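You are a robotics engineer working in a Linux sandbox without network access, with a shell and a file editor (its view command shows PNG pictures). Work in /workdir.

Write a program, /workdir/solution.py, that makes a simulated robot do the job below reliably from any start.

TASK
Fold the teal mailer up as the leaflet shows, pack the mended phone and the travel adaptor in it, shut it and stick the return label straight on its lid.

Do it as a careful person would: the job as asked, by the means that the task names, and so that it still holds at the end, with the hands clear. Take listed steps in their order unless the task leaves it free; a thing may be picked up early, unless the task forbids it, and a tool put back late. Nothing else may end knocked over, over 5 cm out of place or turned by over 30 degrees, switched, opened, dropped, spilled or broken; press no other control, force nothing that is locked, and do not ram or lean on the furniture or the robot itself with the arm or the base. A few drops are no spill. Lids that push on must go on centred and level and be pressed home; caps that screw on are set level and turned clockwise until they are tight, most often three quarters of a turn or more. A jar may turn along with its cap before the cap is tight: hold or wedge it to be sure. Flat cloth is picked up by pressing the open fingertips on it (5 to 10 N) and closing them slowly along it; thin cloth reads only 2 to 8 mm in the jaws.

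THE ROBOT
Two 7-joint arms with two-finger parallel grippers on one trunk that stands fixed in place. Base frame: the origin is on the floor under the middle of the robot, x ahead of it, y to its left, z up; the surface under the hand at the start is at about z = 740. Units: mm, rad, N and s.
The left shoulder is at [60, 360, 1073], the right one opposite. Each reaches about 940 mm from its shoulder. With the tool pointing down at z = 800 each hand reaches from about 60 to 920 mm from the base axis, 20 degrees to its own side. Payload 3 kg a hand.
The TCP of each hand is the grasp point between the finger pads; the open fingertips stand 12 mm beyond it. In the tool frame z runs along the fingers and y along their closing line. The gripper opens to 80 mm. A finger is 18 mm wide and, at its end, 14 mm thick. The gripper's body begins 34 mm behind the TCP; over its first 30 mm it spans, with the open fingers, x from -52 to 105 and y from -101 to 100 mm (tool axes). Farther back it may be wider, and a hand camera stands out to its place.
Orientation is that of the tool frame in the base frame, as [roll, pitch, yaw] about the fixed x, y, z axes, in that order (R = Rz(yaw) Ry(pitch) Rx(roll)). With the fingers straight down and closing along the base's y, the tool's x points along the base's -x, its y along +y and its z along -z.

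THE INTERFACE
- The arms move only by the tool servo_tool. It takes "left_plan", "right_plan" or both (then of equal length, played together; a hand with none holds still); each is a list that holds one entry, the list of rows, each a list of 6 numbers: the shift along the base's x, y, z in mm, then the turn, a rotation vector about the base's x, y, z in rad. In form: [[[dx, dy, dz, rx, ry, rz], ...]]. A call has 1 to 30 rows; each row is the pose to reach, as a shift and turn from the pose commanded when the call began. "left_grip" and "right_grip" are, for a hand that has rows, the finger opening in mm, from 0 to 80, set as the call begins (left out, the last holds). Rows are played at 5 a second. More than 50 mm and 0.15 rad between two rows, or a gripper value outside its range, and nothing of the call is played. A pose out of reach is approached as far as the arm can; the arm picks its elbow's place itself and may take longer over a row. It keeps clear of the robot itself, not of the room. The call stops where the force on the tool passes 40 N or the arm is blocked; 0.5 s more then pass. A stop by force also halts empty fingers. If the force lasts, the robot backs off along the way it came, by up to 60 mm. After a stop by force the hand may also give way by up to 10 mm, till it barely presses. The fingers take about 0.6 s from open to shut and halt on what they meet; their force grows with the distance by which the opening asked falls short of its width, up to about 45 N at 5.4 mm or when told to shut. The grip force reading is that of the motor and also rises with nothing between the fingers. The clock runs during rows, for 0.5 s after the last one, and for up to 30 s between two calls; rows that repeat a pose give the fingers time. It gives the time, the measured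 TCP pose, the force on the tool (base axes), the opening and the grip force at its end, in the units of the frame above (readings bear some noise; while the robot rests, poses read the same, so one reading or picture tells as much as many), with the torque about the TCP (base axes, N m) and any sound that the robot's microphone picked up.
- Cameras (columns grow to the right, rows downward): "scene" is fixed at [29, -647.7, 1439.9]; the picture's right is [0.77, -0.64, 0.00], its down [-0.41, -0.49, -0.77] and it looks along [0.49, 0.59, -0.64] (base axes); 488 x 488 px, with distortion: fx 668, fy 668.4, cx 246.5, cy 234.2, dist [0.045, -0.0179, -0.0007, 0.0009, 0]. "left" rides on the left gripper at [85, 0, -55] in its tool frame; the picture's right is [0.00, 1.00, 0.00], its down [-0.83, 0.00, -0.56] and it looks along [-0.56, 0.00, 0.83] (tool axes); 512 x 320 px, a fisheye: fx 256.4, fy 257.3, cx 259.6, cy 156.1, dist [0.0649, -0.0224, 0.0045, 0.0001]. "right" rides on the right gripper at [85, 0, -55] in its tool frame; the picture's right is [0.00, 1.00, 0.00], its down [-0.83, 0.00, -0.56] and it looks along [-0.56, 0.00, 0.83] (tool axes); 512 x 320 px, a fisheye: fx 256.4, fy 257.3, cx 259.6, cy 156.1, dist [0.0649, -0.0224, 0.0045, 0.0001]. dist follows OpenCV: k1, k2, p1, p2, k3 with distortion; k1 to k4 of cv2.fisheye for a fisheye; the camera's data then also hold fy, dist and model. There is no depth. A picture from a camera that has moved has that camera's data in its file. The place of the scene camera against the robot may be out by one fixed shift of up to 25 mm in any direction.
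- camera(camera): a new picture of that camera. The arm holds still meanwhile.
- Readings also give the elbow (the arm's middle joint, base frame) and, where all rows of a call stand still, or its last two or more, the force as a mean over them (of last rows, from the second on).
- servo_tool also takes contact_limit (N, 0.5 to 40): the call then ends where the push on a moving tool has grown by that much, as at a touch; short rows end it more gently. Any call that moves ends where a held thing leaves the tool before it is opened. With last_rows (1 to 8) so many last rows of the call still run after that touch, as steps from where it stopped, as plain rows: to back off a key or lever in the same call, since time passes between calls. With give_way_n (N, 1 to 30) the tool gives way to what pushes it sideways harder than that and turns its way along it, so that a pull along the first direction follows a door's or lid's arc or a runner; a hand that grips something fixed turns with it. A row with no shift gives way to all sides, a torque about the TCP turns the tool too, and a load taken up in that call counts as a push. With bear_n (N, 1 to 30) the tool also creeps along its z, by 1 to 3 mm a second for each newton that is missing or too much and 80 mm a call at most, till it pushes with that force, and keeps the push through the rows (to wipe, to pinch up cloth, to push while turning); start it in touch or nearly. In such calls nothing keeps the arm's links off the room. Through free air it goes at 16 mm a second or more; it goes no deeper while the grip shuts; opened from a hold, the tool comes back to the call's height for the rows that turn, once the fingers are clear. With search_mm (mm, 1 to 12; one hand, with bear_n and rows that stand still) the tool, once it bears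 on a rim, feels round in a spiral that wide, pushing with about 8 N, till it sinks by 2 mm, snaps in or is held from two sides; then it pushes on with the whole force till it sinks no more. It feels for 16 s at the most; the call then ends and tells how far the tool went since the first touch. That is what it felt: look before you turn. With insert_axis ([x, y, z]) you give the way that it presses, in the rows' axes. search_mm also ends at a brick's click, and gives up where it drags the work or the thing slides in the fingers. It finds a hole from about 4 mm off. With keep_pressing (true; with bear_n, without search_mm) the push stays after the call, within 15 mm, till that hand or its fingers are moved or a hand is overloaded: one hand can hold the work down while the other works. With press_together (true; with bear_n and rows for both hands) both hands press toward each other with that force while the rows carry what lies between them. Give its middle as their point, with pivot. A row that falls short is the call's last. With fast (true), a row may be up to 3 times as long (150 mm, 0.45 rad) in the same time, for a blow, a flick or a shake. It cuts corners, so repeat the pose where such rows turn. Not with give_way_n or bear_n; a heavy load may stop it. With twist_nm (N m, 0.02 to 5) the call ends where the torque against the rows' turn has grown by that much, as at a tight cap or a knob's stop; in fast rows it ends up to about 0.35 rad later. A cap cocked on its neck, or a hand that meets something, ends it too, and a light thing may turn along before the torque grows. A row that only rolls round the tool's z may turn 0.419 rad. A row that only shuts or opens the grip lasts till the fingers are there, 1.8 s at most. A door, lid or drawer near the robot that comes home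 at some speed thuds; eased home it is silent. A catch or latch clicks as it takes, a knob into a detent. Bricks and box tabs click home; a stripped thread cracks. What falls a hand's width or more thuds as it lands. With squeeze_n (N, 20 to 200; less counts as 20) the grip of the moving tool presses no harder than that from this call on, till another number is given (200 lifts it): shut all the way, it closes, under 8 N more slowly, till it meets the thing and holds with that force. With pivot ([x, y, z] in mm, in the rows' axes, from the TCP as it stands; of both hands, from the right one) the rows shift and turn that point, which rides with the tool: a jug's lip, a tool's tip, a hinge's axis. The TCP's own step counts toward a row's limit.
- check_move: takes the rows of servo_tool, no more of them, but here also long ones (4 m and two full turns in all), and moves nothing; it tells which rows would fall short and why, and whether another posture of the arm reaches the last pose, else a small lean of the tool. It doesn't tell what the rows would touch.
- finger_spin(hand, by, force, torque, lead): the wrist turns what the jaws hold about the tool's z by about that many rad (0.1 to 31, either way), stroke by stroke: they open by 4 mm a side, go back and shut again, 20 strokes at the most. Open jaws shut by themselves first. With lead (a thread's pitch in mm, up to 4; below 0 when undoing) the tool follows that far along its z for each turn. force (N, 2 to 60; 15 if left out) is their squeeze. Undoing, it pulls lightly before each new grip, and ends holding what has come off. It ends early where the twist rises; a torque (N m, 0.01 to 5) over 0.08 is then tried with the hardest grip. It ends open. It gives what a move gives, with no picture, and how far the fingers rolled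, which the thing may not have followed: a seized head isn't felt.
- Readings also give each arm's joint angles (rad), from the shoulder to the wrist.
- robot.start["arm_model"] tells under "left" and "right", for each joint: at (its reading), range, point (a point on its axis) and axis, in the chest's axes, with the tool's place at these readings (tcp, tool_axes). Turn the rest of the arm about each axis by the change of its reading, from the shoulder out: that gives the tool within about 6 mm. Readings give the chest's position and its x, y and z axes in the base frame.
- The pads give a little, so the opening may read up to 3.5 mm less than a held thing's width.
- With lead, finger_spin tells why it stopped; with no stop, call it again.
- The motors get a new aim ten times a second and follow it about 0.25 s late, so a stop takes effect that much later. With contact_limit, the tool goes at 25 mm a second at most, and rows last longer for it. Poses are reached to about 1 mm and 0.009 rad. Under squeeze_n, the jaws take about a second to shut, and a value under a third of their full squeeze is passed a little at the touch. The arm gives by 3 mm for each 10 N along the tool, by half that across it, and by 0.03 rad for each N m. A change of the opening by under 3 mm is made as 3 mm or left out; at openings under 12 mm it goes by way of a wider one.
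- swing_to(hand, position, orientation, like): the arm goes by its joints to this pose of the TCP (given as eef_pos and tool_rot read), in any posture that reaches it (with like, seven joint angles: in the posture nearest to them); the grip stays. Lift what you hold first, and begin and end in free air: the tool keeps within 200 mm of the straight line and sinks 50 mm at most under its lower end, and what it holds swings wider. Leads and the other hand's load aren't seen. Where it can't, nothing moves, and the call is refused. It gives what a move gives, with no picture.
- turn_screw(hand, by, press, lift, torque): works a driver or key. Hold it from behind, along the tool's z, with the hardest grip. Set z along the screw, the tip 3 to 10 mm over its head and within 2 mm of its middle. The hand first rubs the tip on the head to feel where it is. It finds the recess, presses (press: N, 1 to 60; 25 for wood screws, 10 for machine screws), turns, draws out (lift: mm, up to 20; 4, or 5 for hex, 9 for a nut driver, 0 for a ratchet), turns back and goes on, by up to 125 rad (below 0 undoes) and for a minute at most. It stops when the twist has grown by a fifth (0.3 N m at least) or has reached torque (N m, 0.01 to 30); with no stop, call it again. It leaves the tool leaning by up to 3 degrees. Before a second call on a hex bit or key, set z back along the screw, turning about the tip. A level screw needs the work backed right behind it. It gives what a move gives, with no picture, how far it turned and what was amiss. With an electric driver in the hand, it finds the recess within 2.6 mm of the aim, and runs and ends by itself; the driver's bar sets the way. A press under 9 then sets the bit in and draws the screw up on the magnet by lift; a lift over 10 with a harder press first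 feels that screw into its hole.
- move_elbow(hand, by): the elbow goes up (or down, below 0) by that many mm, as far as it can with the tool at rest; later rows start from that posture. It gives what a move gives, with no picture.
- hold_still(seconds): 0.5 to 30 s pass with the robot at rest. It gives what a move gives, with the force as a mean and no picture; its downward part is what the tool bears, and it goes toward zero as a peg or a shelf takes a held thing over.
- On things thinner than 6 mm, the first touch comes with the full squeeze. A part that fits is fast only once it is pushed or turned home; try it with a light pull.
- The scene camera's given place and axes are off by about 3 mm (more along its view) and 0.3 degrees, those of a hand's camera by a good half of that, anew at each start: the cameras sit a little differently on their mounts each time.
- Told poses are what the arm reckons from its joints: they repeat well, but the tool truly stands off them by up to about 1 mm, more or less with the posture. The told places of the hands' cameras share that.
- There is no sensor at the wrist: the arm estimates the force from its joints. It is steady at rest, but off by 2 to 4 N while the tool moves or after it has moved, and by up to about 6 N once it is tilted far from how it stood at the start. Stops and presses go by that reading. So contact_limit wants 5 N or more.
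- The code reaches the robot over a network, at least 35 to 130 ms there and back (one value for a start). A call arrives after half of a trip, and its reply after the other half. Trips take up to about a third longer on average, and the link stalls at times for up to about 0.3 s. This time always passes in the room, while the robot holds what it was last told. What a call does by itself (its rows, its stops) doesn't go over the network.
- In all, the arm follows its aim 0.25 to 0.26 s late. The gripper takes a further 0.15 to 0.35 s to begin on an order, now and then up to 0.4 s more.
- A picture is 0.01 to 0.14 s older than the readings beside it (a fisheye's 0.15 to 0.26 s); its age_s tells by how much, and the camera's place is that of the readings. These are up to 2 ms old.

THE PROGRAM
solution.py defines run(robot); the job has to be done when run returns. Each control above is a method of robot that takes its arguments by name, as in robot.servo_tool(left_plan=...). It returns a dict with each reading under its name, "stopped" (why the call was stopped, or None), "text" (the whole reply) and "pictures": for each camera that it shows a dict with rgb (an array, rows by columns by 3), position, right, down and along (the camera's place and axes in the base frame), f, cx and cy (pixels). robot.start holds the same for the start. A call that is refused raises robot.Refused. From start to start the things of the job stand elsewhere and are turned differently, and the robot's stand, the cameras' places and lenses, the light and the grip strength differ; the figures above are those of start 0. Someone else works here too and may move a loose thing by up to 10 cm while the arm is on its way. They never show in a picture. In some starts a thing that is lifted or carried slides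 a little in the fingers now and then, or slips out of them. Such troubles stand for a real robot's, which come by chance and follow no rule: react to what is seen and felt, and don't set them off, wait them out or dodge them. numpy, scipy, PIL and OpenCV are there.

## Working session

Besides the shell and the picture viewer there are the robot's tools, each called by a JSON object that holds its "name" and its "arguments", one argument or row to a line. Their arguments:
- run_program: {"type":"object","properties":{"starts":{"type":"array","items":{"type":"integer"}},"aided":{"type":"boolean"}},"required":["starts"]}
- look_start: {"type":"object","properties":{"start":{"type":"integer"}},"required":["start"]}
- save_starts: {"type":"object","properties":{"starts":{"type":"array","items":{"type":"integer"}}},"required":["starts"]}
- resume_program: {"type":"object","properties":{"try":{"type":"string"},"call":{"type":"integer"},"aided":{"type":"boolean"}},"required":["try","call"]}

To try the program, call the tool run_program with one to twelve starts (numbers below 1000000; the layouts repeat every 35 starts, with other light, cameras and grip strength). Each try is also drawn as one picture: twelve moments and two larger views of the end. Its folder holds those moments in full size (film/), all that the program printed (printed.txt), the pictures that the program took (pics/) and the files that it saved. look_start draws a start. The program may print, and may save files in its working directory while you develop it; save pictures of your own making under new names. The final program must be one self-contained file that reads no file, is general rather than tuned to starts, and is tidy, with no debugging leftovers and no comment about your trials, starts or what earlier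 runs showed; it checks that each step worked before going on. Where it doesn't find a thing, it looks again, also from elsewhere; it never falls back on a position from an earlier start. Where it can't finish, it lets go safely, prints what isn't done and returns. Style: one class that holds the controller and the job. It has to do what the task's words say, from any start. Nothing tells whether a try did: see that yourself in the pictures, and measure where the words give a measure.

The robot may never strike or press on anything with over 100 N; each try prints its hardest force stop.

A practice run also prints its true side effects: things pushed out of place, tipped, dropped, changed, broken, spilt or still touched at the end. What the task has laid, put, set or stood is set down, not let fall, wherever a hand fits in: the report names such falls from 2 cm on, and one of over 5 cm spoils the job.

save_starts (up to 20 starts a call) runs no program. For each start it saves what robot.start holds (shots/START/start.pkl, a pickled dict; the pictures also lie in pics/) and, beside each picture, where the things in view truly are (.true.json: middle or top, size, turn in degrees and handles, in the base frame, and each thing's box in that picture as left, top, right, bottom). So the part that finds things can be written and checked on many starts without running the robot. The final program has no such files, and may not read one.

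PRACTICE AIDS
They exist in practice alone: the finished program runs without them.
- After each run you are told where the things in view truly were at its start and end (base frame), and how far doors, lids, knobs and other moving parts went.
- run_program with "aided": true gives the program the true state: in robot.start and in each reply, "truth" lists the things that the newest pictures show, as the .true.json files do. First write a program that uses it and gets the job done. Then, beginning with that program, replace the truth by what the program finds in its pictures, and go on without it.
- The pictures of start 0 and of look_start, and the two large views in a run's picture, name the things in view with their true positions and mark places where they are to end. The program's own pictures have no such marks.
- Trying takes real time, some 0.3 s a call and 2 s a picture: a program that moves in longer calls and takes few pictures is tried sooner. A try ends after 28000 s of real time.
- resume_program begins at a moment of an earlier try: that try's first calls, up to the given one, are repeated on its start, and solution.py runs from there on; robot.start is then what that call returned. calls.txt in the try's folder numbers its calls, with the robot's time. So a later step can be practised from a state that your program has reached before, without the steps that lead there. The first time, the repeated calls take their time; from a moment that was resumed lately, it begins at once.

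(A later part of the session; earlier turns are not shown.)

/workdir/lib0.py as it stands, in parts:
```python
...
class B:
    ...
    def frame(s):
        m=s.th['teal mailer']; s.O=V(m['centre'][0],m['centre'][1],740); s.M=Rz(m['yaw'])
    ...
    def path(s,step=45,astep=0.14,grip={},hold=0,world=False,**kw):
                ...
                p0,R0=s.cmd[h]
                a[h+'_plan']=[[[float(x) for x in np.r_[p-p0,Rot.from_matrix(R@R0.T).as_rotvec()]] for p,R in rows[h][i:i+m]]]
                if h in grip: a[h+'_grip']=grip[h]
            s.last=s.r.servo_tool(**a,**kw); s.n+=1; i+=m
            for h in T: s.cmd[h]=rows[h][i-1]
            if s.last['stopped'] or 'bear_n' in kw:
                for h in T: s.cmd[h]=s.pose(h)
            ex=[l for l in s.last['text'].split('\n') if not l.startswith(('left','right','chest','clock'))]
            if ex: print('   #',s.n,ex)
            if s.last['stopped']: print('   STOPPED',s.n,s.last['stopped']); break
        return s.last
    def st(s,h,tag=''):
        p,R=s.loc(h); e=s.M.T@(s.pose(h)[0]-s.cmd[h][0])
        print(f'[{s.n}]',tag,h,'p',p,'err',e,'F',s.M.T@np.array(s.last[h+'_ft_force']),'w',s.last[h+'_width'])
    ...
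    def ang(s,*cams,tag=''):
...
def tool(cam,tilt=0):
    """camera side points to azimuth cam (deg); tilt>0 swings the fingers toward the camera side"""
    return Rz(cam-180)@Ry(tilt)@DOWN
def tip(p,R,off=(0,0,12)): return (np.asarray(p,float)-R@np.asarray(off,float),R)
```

{"name": "run_program", "arguments": {
  "starts": [15],
  "aided": true
}}

```text
start 15: the program ran to its end; ended at 24 s after 31 calls; force stops 16, the hardest at 92 N; side effects: ret box is still touched; ret label feed is still touched; picture: runs/004_start15/film.png
truly, at the start (base frame, mm): teal mailer middle [582.0, 77.0, 741.0], turned -92.0 degrees; mended phone middle [656.0, 471.0, 748.0], turned -128.0 degrees; teal mailer inside top [586.0, 77.0, 743.0], turned -92.0 degrees; travel adaptor middle [673.0, 359.0, 751.0], turned -14.0 degrees; return label middle [552.0, -273.0, 815.0], turned -57.0 degrees; teal mailer right front ear middle [497.0, -28.0, 741.0], turned to -0.0 degrees (shut 90.0, open 0.0); teal mailer left inner wall middle [588.0, 266.0, 741.0], turned to -0.0 degrees (shut 90.0, open 0.0); teal mailer front wall middle [500.0, 80.0, 741.0], turned to 0.0 degrees (shut 90.0, open 0.0); teal mailer right outer wall middle [579.0, -43.0, 741.0], turned to -0.0 degrees (shut 90.0, open 0.0); teal mailer right wall top middle [577.0, -78.0, 741.0], turned to -0.0 degrees (shut 90.0, open 0.0); teal mailer left wall top middle [587.0, 232.0, 741.0], turned to -0.0 degrees (shut 90.0, open 0.0); teal mailer right inner wall middle [576.0, -112.0, 741.0], turned to -0.0 degrees (shut 90.0, open 0.0); teal mailer left front ear middle [504.0, 187.0, 741.0], turned to -0.0 degrees (shut 90.0, open 0.0); teal mailer left outer wall middle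 [586.0, 197.0, 741.0], turned to -0.0 degrees (shut 90.0, open 0.0); label feeder middle [595.0, -245.0, 777.0], turned -57.0 degrees; teal mailer right back ear middle [660.0, -33.0, 741.0], turned to 0.0 degrees (shut 90.0, open 0.0)
truly, at the end (base frame, mm): teal mailer middle [588.0, 75.0, 741.0], turned -92.0 degrees; mended phone middle [656.0, 471.0, 748.0], turned -128.0 degrees; teal mailer inside top [592.0, 75.0, 743.0], turned -92.0 degrees; travel adaptor middle [673.0, 359.0, 751.0], turned -14.0 degrees; return label middle [553.0, -273.0, 815.0], turned -57.0 degrees; teal mailer left outer wall middle [593.0, 195.0, 742.0], turned to 0.0 degrees (shut 90.0, open 0.0); teal mailer right inner wall middle [581.0, -114.0, 742.0], turned to -0.0 degrees (shut 90.0, open 0.0); teal mailer right wall top middle [582.0, -80.0, 742.0], turned to 0.0 degrees (shut 90.0, open 0.0); teal mailer left front ear middle [511.0, 185.0, 742.0], turned to 0.0 degrees (shut 90.0, open 0.0); teal mailer left wall top middle [594.0, 230.0, 742.0], turned to -0.0 degrees (shut 90.0, open 0.0); label feeder middle [595.0, -245.0, 777.0], turned -57.0 degrees; teal mailer left back ear middle [674.0, 179.0, 742.0], turned to 0.0 degrees (shut 90.0, open 0.0); teal mailer front wall middle [505.0, 78.0, 742.0], turned to 0.0 degrees (shut 90.0, open 0.0); teal mailer back wall middle [671.0, 72.0, 741.0], turned to -0.0 degrees (shut 90.0, open 0.0); teal mailer right outer wall middle [584.0, -45.0, 742.0], turned to 0.0 degrees (shut 90.0, open 0.0); teal mailer left inner wall middle [595.0, 264.0, 742.0], turned to -0.0 degrees (shut 90.0, open 0.0)
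truly, parts that move: teal mailer right front ear turns from 90 (shut) to 0 (open) degrees: -0 at the start, -0 to -0 on the way, -0 at the end; teal mailer left inner wall turns from 90 (shut) to 0 (open) degrees: -0 at the start, -0 to -0 on the way, -0 at the end; teal mailer front wall turns from 90 (shut) to 0 (open) degrees: 0 at the start, 0 to 0 on the way, 0 at the end; teal mailer right outer wall turns from 90 (shut) to 0 (open) degrees: -0 at the start, -0 to -0 on the way, 0 at the end; teal mailer right wall top turns from 90 (shut) to 0 (open) degrees: -0 at the start, -0 to -0 on the way, 0 at the end; teal mailer left wall top turns from 90 (shut) to 0 (open) degrees: -0 at the start, -0 to -0 on the way, -0 at the end; teal mailer right inner wall turns from 90 (shut) to 0 (open) degrees: -0 at the start, -0 to -0 on the way, -0 at the end; teal mailer left front ear turns from 90 (shut) to 0 (open) degrees: -0 at the start, -0 to -0 on the way, 0 at the end
at 92 N', 'stopped in row 2 (right hand): the force on the tool passed its limit at 51 N (the readings are from after the stop); the commanded pose is now the measured one']
   STOPPED 22 stopped in row 2 (right hand): the force on the tool passed its limit at 51 N (the readings are from after the stop); the commanded pose is now the measured one
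[22] 233 right p [225.4  13.7  51.7] err [0. 0. 0.] F [ 1.4 -4.4  6.7] w 0.0
   # 23 ['stops so far: 13, the hardest at 92 N', 'stopped in row 2 (right hand): the force on the tool passed its limit at 50 N (the readings are from after the stop); the commanded pose is now the measured one']
   STOPPED 23 stopped in row 2 (right hand): the force on the tool passed its limit at 50 N (the readings are from after the stop); the commanded pose is now the measured one
[23] 232 right p [225.1  14.2  51.7] err [0. 0. 0.] F [ 1.  -3.9  6.3] w 0.0
   # 24 ['stops so far: 14, the hardest at 92 N', 'stopped in row 2 (right hand): the force on the tool passed its limit at 61 N (the readings are from after the stop); the commanded pose is now the measured one']
   STOPPED 24 stopped in row 2 (right hand): the force on the tool passed its limit at 61 N (the readings are from after the stop); the commanded pose is now the measured one
[24] 3 right p [225.   14.5  51.7] err [0. 0. 0.] F [ 0.2 -4.4  4.2] w 0.0
[25]   | base (array([1.8, 6.1, 1. ]), -92.0, 0)
   # 26 ['stops so far: 15, the hardest at 92 N', 'stopped in row 2 (right hand): the force on the tool passed its limit at 52 N (the readings are from after the stop); the commanded pose is now the measured one']
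   STOPPED 26 stopped in row 2 (right hand): the force on the tool passed its limit at 52 N (the readings are from after the stop); the commanded pose is now the measured one
[26] 6 right p [224.8  15.3  51.6] err [0. 0. 0.] F [ 1.5 -5.1  5.5] w 0.0
[27]   | base (array([1.8, 6.1, 1. ]), -92.0, 0)
   # 28 ['stops so far: 16, the hardest at 92 N', 'stopped in row 2 (right hand): the force on the tool passed its limit at 50 N (the readings are from after the stop); the commanded pose is now the measured one']
   STOPPED 28 stopped in row 2 (right hand): the force on the tool passed its limit at 50 N (the readings are from after the stop); the commanded pose is now the measured one
[28] 10 right p [224.5  15.5  51.7] err [0. 0. 0.] F [ 1.2 -5.1  5.9] w 0.0
[29]   | base (array([1.8, 6.1, 1. ]), -92.0, 0)
[31]   | base (array([1.8, 6.1, 1. ]), -92.0, 0)
37.989898920059204
```

View /workdir/runs/004_start15/film.png

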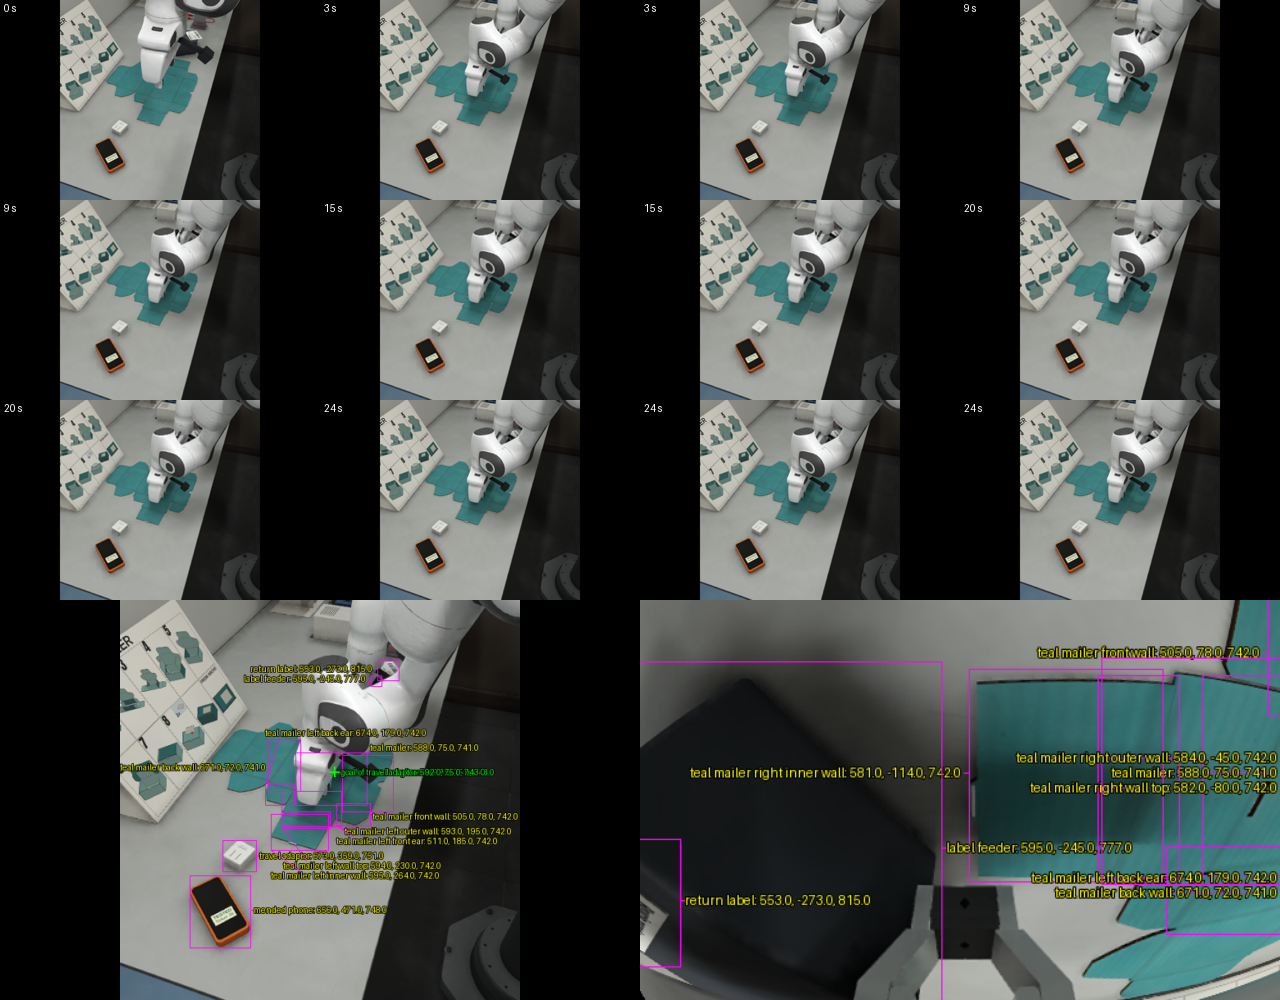

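```bash
cd /workdir; grep -v '^   #' runs/004_start15/printed.txt | cut -c1-170 | head -20; python3 -c "
from PIL import Image
print(Image.open('runs/004_start15/film/05_'+__import__('os').listdir('runs/004_start15/film')[0][3:]).size if 0 else [ (f,Image.open('runs/004_start15/film/'+f).size) for f in __import__('os').listdir('runs/004_start15/film')][:2])"
```

```text
[1]  left p [-119.3   -0.2  131.9] err [ 0.7 -0.2 -0.1] F [ 0.6 -1.4  0.1] w 0.0
[1]  right p [240.   -0.3 131.7] err [-0.  -0.3 -0.3] F [ 1.9 -0.3 -0.1] w 0.0
   STOPPED 2 stopped in row 3 (right hand): the force on the tool passed its limit at 92 N (the readings are from after the stop); the commanded pose is now the measured 
[2]  left p [-73.5   0.   57.5] err [0. 0. 0.] F [ 2.3 -0.8 -2.4] w 0.0
[2]  right p [238.9  -0.2  61.9] err [0. 0. 0.] F [-3.7 -0.3 -0.8] w 0.0
[5]   | base (array([0., 0., 1.]), -92.0, 0)
[6] 6 left p [-62.9   0.7  19.7] err [-2.9  0.7  1.7] F [ 0.7 -0.3 -0.2] w 0.0
[7] 4 left p [-62.7   0.6  17.8] err [-2.7  0.6  1.8] F [ 0.7 -0.8 -0.2] w 0.0
[8] 3 left p [-62.8   0.5  16.9] err [-2.8  0.5  1.9] F [0.9 0.3 0. ] w 0.0
[9] 2 left p [-62.8   0.5  15.9] err [-2.8  0.5  1.9] F [ 0.1 -0.3  0.5] w 0.0
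[10] 1 left p [-62.9   0.4  15.3] err [-2.9  0.4  2.3] F [ 0.3 -0.6  0.9] w 0.0
[11] 0 left p [-62.9   0.4  15.2] err [-2.9  0.4  3.2] F [-0.2 -1.6  4.7] w 0.0
   STOPPED 12 stopped in row 2 (right hand): the force on the tool passed its limit at 40 N (the readings are from after the stop); the commanded pose is now the measured
[12] 4 right p [236.2   1.9  60.6] err [0. 0. 0.] F [-0.4 -3.1  3.2] w 0.0
   STOPPED 13 stopped in row 2 (right hand): the force on the tool passed its limit at 43 N (the readings are from after the stop); the commanded pose is now the measured
[13] 2 right p [234.7   3.2  59.3] err [0. 0. 0.] F [-0.7 -2.7  2.8] w 0.0
   STOPPED 14 stopped in row 2 (right hand): the force on the tool passed its limit at 48 N (the readings are from after the stop); the commanded pose is now the measured
[14] 1 right p [232.9   5.3  57.6] err [0. 0. 0.] F [ 0.2 -3.7  1.9] w 0.0
   STOPPED 15 stopped in row 2 (right hand): the force on the tool passed its limit at 40 N (the readings are from after the stop); the commanded pose is now the measured
[15] 0 right p [231.9   6.2  56.9] err [0. 0. 0.] F [ 0.3 -4.3  2.3] w 0.0
[('02_3s.png', (640, 400)), ('04_9s.png', (640, 400))]
```

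```bash
cd /workdir; python3 - <<'E'
import re
s=open('lib0.py').read()
s=s.replace("""            if ex: print('   #',s.n,ex)
            if s.last['stopped']: print('   STOPPED',s.n,s.last['stopped']); break""","""            ex=[l[:110] for l in ex if not l.startswith('stops so')]
            if ex: print('   #',s.n,ex)
            if s.last['stopped']:
                if 'contact_limit' not in kw: raise RuntimeError('stopped')
                break""")
open('lib0.py','w').write(s)
E
cat > e1.py <<'E'
def run(robot):
    b=B(robot); b.frame(); t0=time.time()
    b.path(left=tip([-60,0,120],tool(-90)),right=tip([245,25,120],tool(-90)),grip={'left':0,'right':0}); b.st('left'); b.st('right')
    b.path(left=tip([-60,0,10],tool(-90)),right=tip([245,25,10],tool(-90))); b.st('left'); b.st('right')
    for z in (3,2,1,0):
        b.path(left=tip([-60,0,z],tool(-90)),hold=2); b.st('left',z)
    for z in (1,0,-1,0):
        b.path(right=tip([245,25,z],tool(-90)),hold=2); b.st('right',z)
    for x in (238,236,235,234,233,232):
        b.path(right=tip([x,25,0],tool(-90)),hold=2); b.st('right',x)
    for z in (3,6,10):
        b.path(right=tip([232,25,z],tool(-90)),hold=1); b.st('right',z); b.ang('right')
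    b.ang('scene','left')
    print(time.time()-t0)
E
cat lib0.py e1.py > solution.py
```

```text
(no output)
```

{"name": "run_program", "arguments": {
  "starts": [13],
  "aided": true
}}

```text
start 13: the program ran to its end; ended at 24 s after 24 calls; force stops 0; side effects: ret box is still touched; picture: runs/005_start13/film.png
truly, at the start (base frame, mm): teal mailer middle [490.0, 217.0, 741.0], turned -48.0 degrees; mended phone middle [644.0, 503.0, 748.0], turned 94.0 degrees; teal mailer inside top [493.0, 220.0, 743.0], turned -48.0 degrees; travel adaptor middle [464.0, 521.0, 751.0], turned -69.0 degrees; return label middle [440.0, -259.0, 815.0], turned -101.0 degrees; teal mailer right inner wall middle [616.0, 77.0, 741.0], turned to -0.0 degrees (shut 90.0, open 0.0); teal mailer right wall top middle [593.0, 102.0, 741.0], turned to -0.0 degrees (shut 90.0, open 0.0); teal mailer right outer wall middle [570.0, 128.0, 741.0], turned to -0.0 degrees (shut 90.0, open 0.0); teal mailer right front ear middle [501.0, 83.0, 741.0], turned to -0.0 degrees (shut 90.0, open 0.0); teal mailer left lid wing middle [545.0, 401.0, 741.0], turned to 0.0 degrees (shut 90.0, open 0.0); teal mailer right back ear middle [622.0, 192.0, 741.0], turned to 0.0 degrees (shut 90.0, open 0.0); teal mailer left back ear middle [478.0, 352.0, 741.0], turned to 0.0 degrees (shut 90.0, open 0.0); teal mailer left inner wall middle [363.0, 357.0, 741.0], turned to -0.0 degrees (shut 90.0, open 0.0); teal mailer left wall top middle [386.0, 332.0, 741.0], turned to -0.0 degrees (shut 90.0, open 0.0); mailer leaflet middle [929.0, 103.0, 873.0], turned -90.0 degrees; teal mailer left outer wall middle [409.0, 306.0, 741.0], turned to -0.0 degrees (shut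 90.0, open 0.0)
truly, at the end (base frame, mm): teal mailer middle [490.0, 217.0, 741.0], turned -48.0 degrees; mended phone middle [644.0, 503.0, 748.0], turned 94.0 degrees; teal mailer inside top [493.0, 220.0, 743.0], turned -48.0 degrees; return label middle [440.0, -259.0, 815.0], turned -101.0 degrees; teal mailer right inner wall middle [616.0, 77.0, 743.0], turned to 0.4 degrees (shut 90.0, open 0.0); teal mailer left outer wall middle [409.0, 306.0, 741.0], turned to 0.0 degrees (shut 90.0, open 0.0); teal mailer right wall top middle [594.0, 102.0, 742.0], turned to 0.6 degrees (shut 90.0, open 0.0); teal mailer left back ear middle [478.0, 351.0, 742.0], turned to 0.0 degrees (shut 90.0, open 0.0); teal mailer left front ear middle [357.0, 242.0, 742.0], turned to 0.0 degrees (shut 90.0, open 0.0); teal mailer left wall top middle [386.0, 332.0, 742.0], turned to -0.0 degrees (shut 90.0, open 0.0); teal mailer back wall middle [552.0, 273.0, 741.0], turned to 0.0 degrees (shut 90.0, open 0.0); teal mailer front wall middle [428.0, 162.0, 742.0], turned to 0.0 degrees (shut 90.0, open 0.0); teal mailer right outer wall middle [570.0, 128.0, 742.0], turned to 0.8 degrees (shut 90.0, open 0.0); teal mailer left inner wall middle [363.0, 357.0, 742.0], turned to -0.0 degrees (shut 90.0, open 0.0); teal mailer right back ear middle [622.0, 192.0, 742.0], turned to 0.0 degrees (shut 90.0, open 0.0); teal mailer right front ear middle [501.0, 83.0, 742.0], turned to 0.0 degrees (shut 90.0, open 0.0)
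truly, parts that move: teal mailer right inner wall turns from 90 (shut) to 0 (open) degrees: -0 at the start, -0 to 0.4 on the way, 0.4 at the end; teal mailer right wall top turns from 90 (shut) to 0 (open) degrees: -0 at the start, -0 to 0.6 on the way, 0.6 at the end; teal mailer right outer wall turns from 90 (shut) to 0 (open) degrees: -0 at the start, -0 to 1.2 on the way, 0.8 at the end; teal mailer right front ear turns from 90 (shut) to 0 (open) degrees: -0 at the start, -0 to -0 on the way, 0 at the end; teal mailer left lid wing turns from 90 (shut) to 0 (open) degrees: 0 at the start, 0 to 0 on the way, 0 at the end; teal mailer right back ear turns from 90 (shut) to 0 (open) degrees: 0 at the start, 0 to 0 on the way, 0 at the end; teal mailer left back ear turns from 90 (shut) to 0 (open) degrees: 0 at the start, 0 to 0 on the way, 0 at the end; teal mailer left inner wall turns from 90 (shut) to 0 (open) degrees: -0 at the start, -0 to -0 on the way, -0 at the end
[1]  left p [-59.3  -0.6 131.5] err [ 0.7 -0.6 -0.5] F [-0.9 -0.7 -0.9] w 0.0
[1]  right p [244.9  25.5 132.1] err [-0.1  0.5  0.1] F [-0.3 -0.2 -0.8] w 0.0
[2]  left p [-59.6   0.3  21.9] err [ 0.4  0.3 -0.1] F [-0.2  1.4  0.2] w 0.0
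[2]  right p [245.   25.8  22.1] err [-0.   0.8  0.1] F [ 0.7 -0.5 -0.9] w 0.0
[3] 3 left p [-60.    0.   15.1] err [0.  0.  0.1] F [-1.7  0.8  2.9] w 0.0
[4] 2 left p [-60.    0.   15.1] err [0.  0.  1.1] F [-1.4  0.6  3.8] w 0.0
[5] 1 left p [-60.    0.   15.1] err [0.  0.  2.1] F [-2.3  0.4  6.6] w 0.0
[6] 0 left p [-60.   0.  15.] err [0. 0. 3.] F [-3.1  0.1  9.7] w 0.0
[7] 1 right p [244.5  24.6  12.9] err [-0.5 -0.4 -0.1] F [ 1.1 -1.5  0.2] w 0.0
[8] 0 right p [245.2  25.1  12.2] err [0.2 0.1 0.2] F [ 0.5 -1.   0.3] w 0.0
[9] -1 right p [245.2  25.1  12.2] err [0.2 0.1 1.2] F [ 0.6 -1.2  1.9] w 0.0
[10] 0 right p [245.1  24.9  12.2] err [ 0.1 -0.1  0.2] F [ 0.6 -1.1  0. ] w 0.0
[11] 238 right p [237.7  24.7  12.3] err [-0.3 -0.3  0.3] F [ 0.2 -0.2 -0.7] w 0.0
[12] 236 right p [236.3  24.9  12.4] err [ 0.3 -0.1  0.4] F [ 0.5 -1.  -1.4] w 0.0
[13] 235 right p [235.   25.1  12. ] err [-0.   0.1  0. ] F [ 1.1 -1.1  0.1] w 0.0
[14] 234 right p [233.3  25.   12.1] err [-0.7 -0.   0.1] F [ 0.3 -0.6 -1.1] w 0.0
[15] 233 right p [233.4  25.   12.2] err [0.4 0.  0.2] F [ 0.2 -0.6 -1.2] w 0.0
[16] 232 right p [232.2  24.8  12.5] err [ 0.2 -0.2  0.5] F [ 0.1 -0.5 -2. ] w 0.0
[17] 3 right p [232.4  25.1  15.3] err [0.4 0.1 0.3] F [ 1.3 -0.2 -1.5] w 0.0
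[18]  rO=1 | base (array([0., 0., 1.]), -48.0, 0)
[19] 6 right p [232.2  24.7  17.7] err [ 0.2 -0.3 -0.3] F [ 1.3  0.3 -0.7] w 0.0
[20]  rO=1 rT=1 | base (array([0., 0., 1.]), -48.0, 0)
[21] 10 right p [232.   24.6  22.2] err [ 0.  -0.4  0.2] F [ 1.6  0.3 -0.8] w 0.0
[22]  rO=1 rT=1 | base (array([0., 0., 1.]), -48.0, 0)
[24]  rO=1 rT=1 | base (array([0., 0., 1.]), -48.0, 0)
31.13663077354431
```

```bash
cd /workdir; cat > e1.py <<'E'
def run(robot):
    b=B(robot); b.frame(); t0=time.time()
    R=tool(0)
    b.path(left=tip([-60,0,120],tool(-90)),right=tip([245,28,120],R),grip={'left':0,'right':0})
    b.path(left=tip([-60,0,10],tool(-90)),right=tip([240,28,10],R))
    b.path(left=tip([-60,0,-1],tool(-90)),right=tip([236,28,0],R),hold=2); b.st('left'); b.st('right')
    for x in (230,229,228,227):
        b.path(right=tip([x,28,0],R),hold=2); b.st('right',x)
    r=227-9-88.3
    for a in (3,6,10,15,20,30):
        b.path(right=tip([88.3+r*np.cos(a*D)+9,28,r*np.sin(a*D)],R),hold=1,step=4); b.st('right',a); b.ang('right')
    b.ang('scene','left')
    print(time.time()-t0)
E
cat lib0.py e1.py > solution.py
```

```text
(no output)
```

{"name": "run_program", "arguments": {
  "starts": [13],
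  "aided": true
}}

```text
start 13: the program crashed; ended at 7 s after 3 calls; force stops 1, the hardest at 80 N; side effects: ret box is still touched; picture: runs/006_start13/film.png
truly, at the start (base frame, mm): teal mailer middle [490.0, 217.0, 741.0], turned -48.0 degrees; mended phone middle [644.0, 503.0, 748.0], turned 94.0 degrees; teal mailer inside top [493.0, 220.0, 743.0], turned -48.0 degrees; travel adaptor middle [464.0, 521.0, 751.0], turned -69.0 degrees; return label middle [440.0, -259.0, 815.0], turned -101.0 degrees; teal mailer right inner wall middle [616.0, 77.0, 741.0], turned to -0.0 degrees (shut 90.0, open 0.0); teal mailer right wall top middle [593.0, 102.0, 741.0], turned to -0.0 degrees (shut 90.0, open 0.0); teal mailer right outer wall middle [570.0, 128.0, 741.0], turned to -0.0 degrees (shut 90.0, open 0.0); teal mailer right front ear middle [501.0, 83.0, 741.0], turned to -0.0 degrees (shut 90.0, open 0.0); teal mailer left lid wing middle [545.0, 401.0, 741.0], turned to 0.0 degrees (shut 90.0, open 0.0); teal mailer right back ear middle [622.0, 192.0, 741.0], turned to 0.0 degrees (shut 90.0, open 0.0); teal mailer left back ear middle [478.0, 352.0, 741.0], turned to 0.0 degrees (shut 90.0, open 0.0); teal mailer left inner wall middle [363.0, 357.0, 741.0], turned to -0.0 degrees (shut 90.0, open 0.0); teal mailer left wall top middle [386.0, 332.0, 741.0], turned to -0.0 degrees (shut 90.0, open 0.0); mailer leaflet middle [929.0, 103.0, 873.0], turned -90.0 degrees; teal mailer left outer wall middle [409.0, 306.0, 741.0], turned to -0.0 degrees (shut 90.0, open 0.0)
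truly, at the end (base frame, mm): teal mailer middle [490.0, 216.0, 742.0], turned -48.0 degrees; mended phone middle [644.0, 503.0, 748.0], turned 94.0 degrees; teal mailer inside top [493.0, 219.0, 743.0], turned -48.0 degrees; travel adaptor middle [464.0, 521.0, 751.0], turned -69.0 degrees; return label middle [440.0, -259.0, 815.0], turned -101.0 degrees; teal mailer right inner wall middle [617.0, 76.0, 742.0], turned to -0.0 degrees (shut 90.0, open 0.0); teal mailer left outer wall middle [410.0, 305.0, 742.0], turned to -0.0 degrees (shut 90.0, open 0.0); teal mailer right wall top middle [594.0, 102.0, 742.0], turned to -0.0 degrees (shut 90.0, open 0.0); teal mailer left back ear middle [478.0, 351.0, 742.0], turned to 0.0 degrees (shut 90.0, open 0.0); teal mailer left wall top middle [386.0, 331.0, 742.0], turned to -0.0 degrees (shut 90.0, open 0.0); teal mailer left front ear middle [358.0, 241.0, 742.0], turned to 0.0 degrees (shut 90.0, open 0.0); teal mailer back wall middle [552.0, 272.0, 742.0], turned to -0.0 degrees (shut 90.0, open 0.0); teal mailer front wall middle [429.0, 161.0, 742.0], turned to 0.0 degrees (shut 90.0, open 0.0); teal mailer right outer wall middle [571.0, 127.0, 742.0], turned to 0.0 degrees (shut 90.0, open 0.0); teal mailer left inner wall middle [363.0, 356.0, 742.0], turned to -0.0 degrees (shut 90.0, open 0.0); teal mailer right back ear middle [623.0, 191.0, 742.0], turned to 0.0 degrees (shut 90.0, open 0.0)
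truly, parts that move: teal mailer right inner wall turns from 90 (shut) to 0 (open) degrees: -0 at the start, -0 to -0 on the way, -0 at the end; teal mailer right wall top turns from 90 (shut) to 0 (open) degrees: -0 at the start, -0 to -0 on the way, -0 at the end; teal mailer right outer wall turns from 90 (shut) to 0 (open) degrees: -0 at the start, -0 to -0 on the way, 0 at the end; teal mailer right front ear turns from 90 (shut) to 0 (open) degrees: -0 at the start, -0 to -0 on the way, -0 at the end; teal mailer left lid wing turns from 90 (shut) to 0 (open) degrees: 0 at the start, 0 to 0 on the way, 0 at the end; teal mailer right back ear turns from 90 (shut) to 0 (open) degrees: 0 at the start, 0 to 0 on the way, 0 at the end; teal mailer left back ear turns from 90 (shut) to 0 (open) degrees: 0 at the start, 0 to 0 on the way, 0 at the end; teal mailer left inner wall turns from 90 (shut) to 0 (open) degrees: -0 at the start, -0 to -0 on the way, -0 at the end
   # 3 ['stopped in row 2 (left hand): the force on the tool passed its limit at 80 N (the readings are from after the ']
Traceback (most recent call last):
  File "solution.py", line 89, in run
    b.path(left=tip([-60,0,-1],tool(-90)),right=tip([236,28,0],R),hold=2); b.st('left'); b.st('right')
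    ~~~~~~^^^^^^^^^^^^^^^^^^^^^^^^^^^^^^^^^^^^^^^^^^^^^^^^^^^^^^^^^^^^^^^
  File "solution.py", line 58, in path
    if 'contact_limit' not in kw: raise RuntimeError('stopped')
                                  ^^^^^^^^^^^^^^^^^^^^^^^^^^^^^
RuntimeError: stopped
```

```bash
cd /workdir; cat > e1.py <<'E'
def run(robot):
    b=B(robot); b.frame(); t0=time.time()
    R=tool(0)
    b.path(left=tip([-60,0,120],tool(-90)),right=tip([245,28,120],R),grip={'left':0,'right':0})
    b.path(left=tip([-60,0,8],tool(-90)),right=tip([236,28,8],R))
    b.path(left=tip([-60,0,-1],tool(-90)),right=tip([236,28,0],R),hold=2,step=1.5); b.st('left'); b.st('right')
    for x in (230,229,228,227):
        b.path(right=tip([x,28,0],R),hold=2,step=2); b.st('right',x)
    r=227-9-88.3
    for a in (3,6,10,15,20,30):
        b.path(right=tip([88.3+r*np.cos(a*D)+9,28,r*np.sin(a*D)],R),hold=1,step=4); b.st('right',a); b.ang('right')
    b.ang('scene','left')
    print(time.time()-t0)
E
cat lib0.py e1.py > solution.py
```

```text
(no output)
```

{"name": "run_program", "arguments": {
  "starts": [13],
  "aided": true
}}

```text
start 13: the program ran to its end; ended at 22 s after 21 calls; force stops 0; side effects: ret box is still touched; picture: runs/007_start13/film.png
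truly, at the start (base frame, mm): teal mailer middle [490.0, 217.0, 741.0], turned -48.0 degrees; mended phone middle [644.0, 503.0, 748.0], turned 94.0 degrees; teal mailer inside top [493.0, 220.0, 743.0], turned -48.0 degrees; travel adaptor middle [464.0, 521.0, 751.0], turned -69.0 degrees; return label middle [440.0, -259.0, 815.0], turned -101.0 degrees; teal mailer right inner wall middle [616.0, 77.0, 741.0], turned to -0.0 degrees (shut 90.0, open 0.0); teal mailer right wall top middle [593.0, 102.0, 741.0], turned to -0.0 degrees (shut 90.0, open 0.0); teal mailer right outer wall middle [570.0, 128.0, 741.0], turned to -0.0 degrees (shut 90.0, open 0.0); teal mailer right front ear middle [501.0, 83.0, 741.0], turned to -0.0 degrees (shut 90.0, open 0.0); teal mailer left lid wing middle [545.0, 401.0, 741.0], turned to 0.0 degrees (shut 90.0, open 0.0); teal mailer right back ear middle [622.0, 192.0, 741.0], turned to 0.0 degrees (shut 90.0, open 0.0); teal mailer left back ear middle [478.0, 352.0, 741.0], turned to 0.0 degrees (shut 90.0, open 0.0); teal mailer left inner wall middle [363.0, 357.0, 741.0], turned to -0.0 degrees (shut 90.0, open 0.0); teal mailer left wall top middle [386.0, 332.0, 741.0], turned to -0.0 degrees (shut 90.0, open 0.0); mailer leaflet middle [929.0, 103.0, 873.0], turned -90.0 degrees; teal mailer left outer wall middle [409.0, 306.0, 741.0], turned to -0.0 degrees (shut 90.0, open 0.0)
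truly, at the end (base frame, mm): teal mailer middle [490.0, 217.0, 741.0], turned -48.0 degrees; mended phone middle [644.0, 503.0, 748.0], turned 94.0 degrees; teal mailer inside top [493.0, 220.0, 743.0], turned -48.0 degrees; return label middle [440.0, -259.0, 815.0], turned -101.0 degrees; teal mailer left outer wall middle [409.0, 306.0, 741.0], turned to 0.0 degrees (shut 90.0, open 0.0); teal mailer right inner wall middle [616.0, 77.0, 743.0], turned to 0.7 degrees (shut 90.0, open 0.0); teal mailer left back ear middle [478.0, 351.0, 742.0], turned to 0.0 degrees (shut 90.0, open 0.0); teal mailer left front ear middle [357.0, 242.0, 742.0], turned to 0.0 degrees (shut 90.0, open 0.0); teal mailer left wall top middle [386.0, 332.0, 742.0], turned to -0.0 degrees (shut 90.0, open 0.0); teal mailer right wall top middle [594.0, 102.0, 742.0], turned to 0.9 degrees (shut 90.0, open 0.0); teal mailer back wall middle [551.0, 273.0, 741.0], turned to -0.0 degrees (shut 90.0, open 0.0); teal mailer front wall middle [428.0, 162.0, 742.0], turned to 0.0 degrees (shut 90.0, open 0.0); teal mailer right outer wall middle [570.0, 128.0, 742.0], turned to 0.5 degrees (shut 90.0, open 0.0); teal mailer left inner wall middle [363.0, 357.0, 742.0], turned to -0.0 degrees (shut 90.0, open 0.0); teal mailer right back ear middle [622.0, 192.0, 742.0], turned to 0.0 degrees (shut 90.0, open 0.0); teal mailer right front ear middle [501.0, 83.0, 742.0], turned to 0.0 degrees (shut 90.0, open 0.0)
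truly, parts that move: teal mailer right inner wall turns from 90 (shut) to 0 (open) degrees: -0 at the start, -0 to 0.7 on the way, 0.7 at the end; teal mailer right wall top turns from 90 (shut) to 0 (open) degrees: -0 at the start, -0 to 0.9 on the way, 0.9 at the end; teal mailer right outer wall turns from 90 (shut) to 0 (open) degrees: -0 at the start, -0 to 1.9 on the way, 0.5 at the end; teal mailer right front ear turns from 90 (shut) to 0 (open) degrees: -0 at the start, -0 to -0 on the way, 0 at the end; teal mailer left lid wing turns from 90 (shut) to 0 (open) degrees: 0 at the start, 0 to 0 on the way, 0 at the end; teal mailer right back ear turns from 90 (shut) to 0 (open) degrees: 0 at the start, 0 to 0 on the way, 0 at the end; teal mailer left back ear turns from 90 (shut) to 0 (open) degrees: 0 at the start, 0 to 0 on the way, 0 at the end; teal mailer left inner wall turns from 90 (shut) to 0 (open) degrees: -0 at the start, -0 to -0 on the way, -0 at the end
[3]  left p [-59.5  -0.1  15. ] err [ 0.5 -0.1  4. ] F [-3.2 -1.   9.8] w 0.0
[3]  right p [235.7  28.1  12.2] err [-0.3  0.1  0.2] F [1.4 0.1 1.3] w 0.0
[4] 230 right p [229.9  28.3  12.4] err [-0.1  0.3  0.4] F [ 0.9 -0.1 -0.1] w 0.0
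[5] 229 right p [228.8  28.1  12.5] err [-0.2  0.1  0.5] F [2.1 0.  0.5] w 0.0
[6] 228 right p [228.4  27.8  12.4] err [ 0.4 -0.2  0.4] F [ 0.5 -0.2 -0.8] w 0.0
[7] 227 right p [227.6  27.7  12.3] err [ 0.6 -0.3  0.3] F [ 2.4 -0.4 -0.8] w 0.0
[8] 3 right p [227.7  27.9  18.3] err [ 0.8 -0.1 -0.5] F [3.4 1.  0. ] w 0.0
[9]  rO=2 rT=1 | base (array([0., 0., 1.]), -48.0, 0)
[10] 6 right p [226.   28.1  25.7] err [-0.3  0.1  0.1] F [ 0.3 -0.8 -1.7] w 0.0
[11]  rI=1 rT=1 | base (array([0., 0., 1.]), -48.0, 0)
[12] 10 right p [224.9  27.6  35.3] err [-0.1 -0.4  0.8] F [ 0.7 -1.6 -1.1] w 0.0
[13]  rI=1 rT=1 | base (array([0., 0., 1.]), -48.0, 0)
[14] 15 right p [222.5  27.5  45.9] err [-0.1 -0.5  0.3] F [-0.2 -0.5  0.3] w 0.0
[15]  rI=1 rT=1 | base (array([0., 0., 1.]), -48.0, 0)
[16] 20 right p [218.9  27.9  56.4] err [-0.3 -0.1  0. ] F [ 0.3 -1.1  0.2] w 0.0
[17]  rI=1 rT=1 | base (array([0., 0., 1.]), -48.0, 0)
[18] 30 right p [209.6  27.7  77. ] err [-0.1 -0.3  0.2] F [ 0.5 -0.8 -0.1] w 0.0
[19]  rI=1 rT=1 | base (array([0., 0., 1.]), -48.0, 0)
[21]  rI=1 rT=1 | base (array([0., 0., 1.]), -48.0, 0)
33.14572858810425
```

```bash
cd /workdir; cat > e1.py <<'E'
def run(robot):
    b=B(robot); b.frame(); t0=time.time()
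    R=tool(-90); RL=tool(90); X=35
    b.path(left=tip([X,140,120],RL),right=tip([X,-130,120],R),grip={'left':0,'right':0})
    b.path(left=tip([X,140,8],RL),right=tip([X,-130,8],R))
    b.path(left=tip([X,140,-1.5],RL),right=tip([X,-130,0],R),hold=2,step=1.5); b.st('left'); b.st('right')
    for y in (-123,-121,-119):
        b.path(right=tip([X,y,0],R),hold=2,step=2); b.st('right',y)
    r=119-9-51.5
    P=lambda a,r:tip([X,-51.5-r*np.cos(a*D)-9,r*np.sin(a*D)],R)
    for a in (10,20,30,45):
        b.path(right=[P(a-6,r),P(a-3,r),P(a,r)],hold=1,step=5); b.st('right',a); b.ang('right')
    b.path(right=P(45,r+20),step=5); b.ang('right',tag='released')
    robot.hold_still(seconds=10); b.ang('right','scene',tag='later')
    print(time.time()-t0)
E
cat lib0.py e1.py > solution.py
```

```text
(no output)
```

{"name": "run_program", "arguments": {
  "starts": [13],
  "aided": true
}}

```text
start 13: the program ran to its end; ended at 31 s after 19 calls; force stops 0; side effects: ret box lid is still touched; picture: runs/008_start13/film.png
truly, at the start (base frame, mm): teal mailer middle [490.0, 217.0, 741.0], turned -48.0 degrees; mended phone middle [644.0, 503.0, 748.0], turned 94.0 degrees; teal mailer inside top [493.0, 220.0, 743.0], turned -48.0 degrees; travel adaptor middle [464.0, 521.0, 751.0], turned -69.0 degrees; return label middle [440.0, -259.0, 815.0], turned -101.0 degrees; teal mailer right inner wall middle [616.0, 77.0, 741.0], turned to -0.0 degrees (shut 90.0, open 0.0); teal mailer right wall top middle [593.0, 102.0, 741.0], turned to -0.0 degrees (shut 90.0, open 0.0); teal mailer right outer wall middle [570.0, 128.0, 741.0], turned to -0.0 degrees (shut 90.0, open 0.0); teal mailer right front ear middle [501.0, 83.0, 741.0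], turned to -0.0 degrees (shut 90.0, open 0.0); teal mailer left lid wing middle [545.0, 401.0, 741.0], turned to 0.0 degrees (shut 90.0, open 0.0); teal mailer right back ear middle [622.0, 192.0, 741.0], turned to 0.0 degrees (shut 90.0, open 0.0); teal mailer left back ear middle [478.0, 352.0, 741.0], turned to 0.0 degrees (shut 90.0, open 0.0); teal mailer left inner wall middle [363.0, 357.0, 741.0], turned to -0.0 degrees (shut 90.0, open 0.0); teal mailer left wall top middle [386.0, 332.0, 741.0], turned to -0.0 degrees (shut 90.0, open 0.0); mailer leaflet middle [929.0, 103.0, 873.0], turned -90.0 degrees; teal mailer left outer wall middle [409.0, 306.0, 741.0], turned to -0.0 degrees (shut 90.0, open 0.0)
truly, at the end (base frame, mm): teal mailer middle [492.0, 219.0, 742.0], turned -48.0 degrees; mended phone middle [644.0, 503.0, 748.0], turned 94.0 degrees; teal mailer inside top [495.0, 221.0, 743.0], turned -48.0 degrees; travel adaptor middle [464.0, 521.0, 751.0], turned -69.0 degrees; return label middle [440.0, -259.0, 815.0], turned -101.0 degrees; teal mailer lid middle [614.0, 328.0, 741.0], turned to 0.1 degrees (shut 90.0, open 0.0); teal mailer back wall middle [554.0, 274.0, 742.0], turned to -0.2 degrees (shut 90.0, open 0.0); teal mailer right lid wing middle [681.0, 254.0, 742.0], turned to 0.0 degrees (shut 90.0, open 0.0); teal mailer front wall middle [430.0, 163.0, 742.0], turned to 0.8 degrees (shut 90.0, open 0.0); teal mailer right back ear middle [624.0, 193.0, 742.0], turned to 0.0 degrees (shut 90.0, open 0.0); teal mailer right front ear middle [503.0, 84.0, 742.0], turned to 0.0 degrees (shut 90.0, open 0.0); teal mailer tuck flap middle [672.0, 380.0, 742.0], turned to 0.0 degrees (shut 90.0, open 0.0); teal mailer left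 lid wing middle [547.0, 403.0, 742.0], turned to 0.0 degrees (shut 90.0, open 0.0); teal mailer left back ear middle [481.0, 353.0, 742.0], turned to 0.0 degrees (shut 90.0, open 0.0); teal mailer right outer wall middle [572.0, 129.0, 742.0], turned to 0.0 degrees (shut 90.0, open 0.0); teal mailer left front ear middle [359.0, 244.0, 742.0], turned to -0.0 degrees (shut 90.0, open 0.0)
truly, parts that move: teal mailer right inner wall turns from 90 (shut) to 0 (open) degrees: -0 at the start, -0 to -0 on the way, -0 at the end; teal mailer right wall top turns from 90 (shut) to 0 (open) degrees: -0 at the start, -0 to -0 on the way, -0 at the end; teal mailer right outer wall turns from 90 (shut) to 0 (open) degrees: -0 at the start, -0 to -0 on the way, 0 at the end; teal mailer right front ear turns from 90 (shut) to 0 (open) degrees: -0 at the start, -0 to -0 on the way, 0 at the end; teal mailer left lid wing turns from 90 (shut) to 0 (open) degrees: 0 at the start, 0 to 0 on the way, 0 at the end; teal mailer right back ear turns from 90 (shut) to 0 (open) degrees: 0 at the start, 0 to 0 on the way, 0 at the end; teal mailer left back ear turns from 90 (shut) to 0 (open) degrees: 0 at the start, 0 to 0 on the way, 0 at the end; teal mailer left inner wall turns from 90 (shut) to 0 (open) degrees: -0 at the start, -0 to -0 on the way, -0 at the end
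[3]  left p [ 36.  140.2  15.2] err [1.  0.2 4.7] F [-2.5 -2.8  9. ] w 0.0
[3]  right p [  34.9 -129.8   12.2] err [-0.1  0.2  0.2] F [-0.1 -0.4 -0.9] w 0.0
[4] -123 right p [  34.9 -123.3   12.1] err [-0.1 -0.3  0.1] F [ 0.9 -2.6  1.5] w 0.0
[5] -121 right p [  34.5 -123.1   12.5] err [-0.5 -2.1  0.5] F [ 1.4 -5.7  1.7] w 0.0
[6] -119 right p [  34.7 -121.7   12.1] err [-0.3 -2.7  0.1] F [ 0.3 -8.2  2.5] w 0.0
[7] 10 right p [  34.6 -120.5   21.3] err [-0.4 -2.4 -0.9] F [ 0.2 -6.2 -2. ] w 0.0
[8]  B=1 L=1 | base (array([-0.1,  2.8,  5. ]), -48.0, 3)
[9] 20 right p [  34.7 -119.6   30.3] err [-0.3 -4.1 -1.7] F [ 1.1 -9.6 -0.7] w 0.0
[10]  B=3 L=2 | base (array([-0.1,  2.8,  9. ]), -48.0, 5)
[11] 30 right p [  34.8 -111.    41.1] err [-0.2  0.2 -0.1] F [ 0.2 -1.8 -2.1] w 0.0
[12]  F=1 | base (array([-0.1,  2.8,  2. ]), -48.0, 0)
[13] 45 right p [  34.7 -101.6   53.3] err [-0.3  0.2 -0.1] F [-0.2 -0.1 -1.3] w 0.0
[14]  F=1 | base (array([-0.1,  2.8,  2. ]), -48.0, 0)
[16] released F=1 | base (array([-0.1,  2.8,  2. ]), -48.0, 0)
[18] later F=1 | base (array([-0.1,  2.8,  2. ]), -48.0, 0)
41.90723729133606
```

```bash
cd /workdir; cat > e1.py <<'E'
def run(robot):
    b=B(robot); b.frame(); t0=time.time()
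    R=tool(-90); RL=tool(-90,45); X=35; HO=(-9,0,12)
    b.path(left=tip([X,40,120],RL,HO),right=tip([X,-150,120],R),grip={'left':0,'right':0})
    b.path(left=tip([X,40,8],RL,HO),right=tip([X,-130,8],R))
    b.path(left=tip([X,40,-1.5],RL,HO),right=tip([X,-130,0],R),hold=2,step=1.5); b.st('left'); b.st('right')
    for y in (-123,-120):
        b.path(right=tip([X,y,0],R),hold=2,step=2); b.st('right',y)
    r=120-9-51.5
    P=lambda a,r:tip([X,-51.5-r*np.cos(a*D)-9,r*np.sin(a*D)],R)
    for a in (10,20,30,45):
        b.path(right=[P(a-6,r),P(a-3,r),P(a,r)],hold=1,step=5); b.st('right',a); b.ang('right')
    b.path(right=P(45,r+20),step=5); b.ang('right',tag='released')
    robot.hold_still(seconds=10); b.ang('right','scene',tag='later')
    print(time.time()-t0)
E
cat lib0.py e1.py > solution.py
```

```text
(no output)
```

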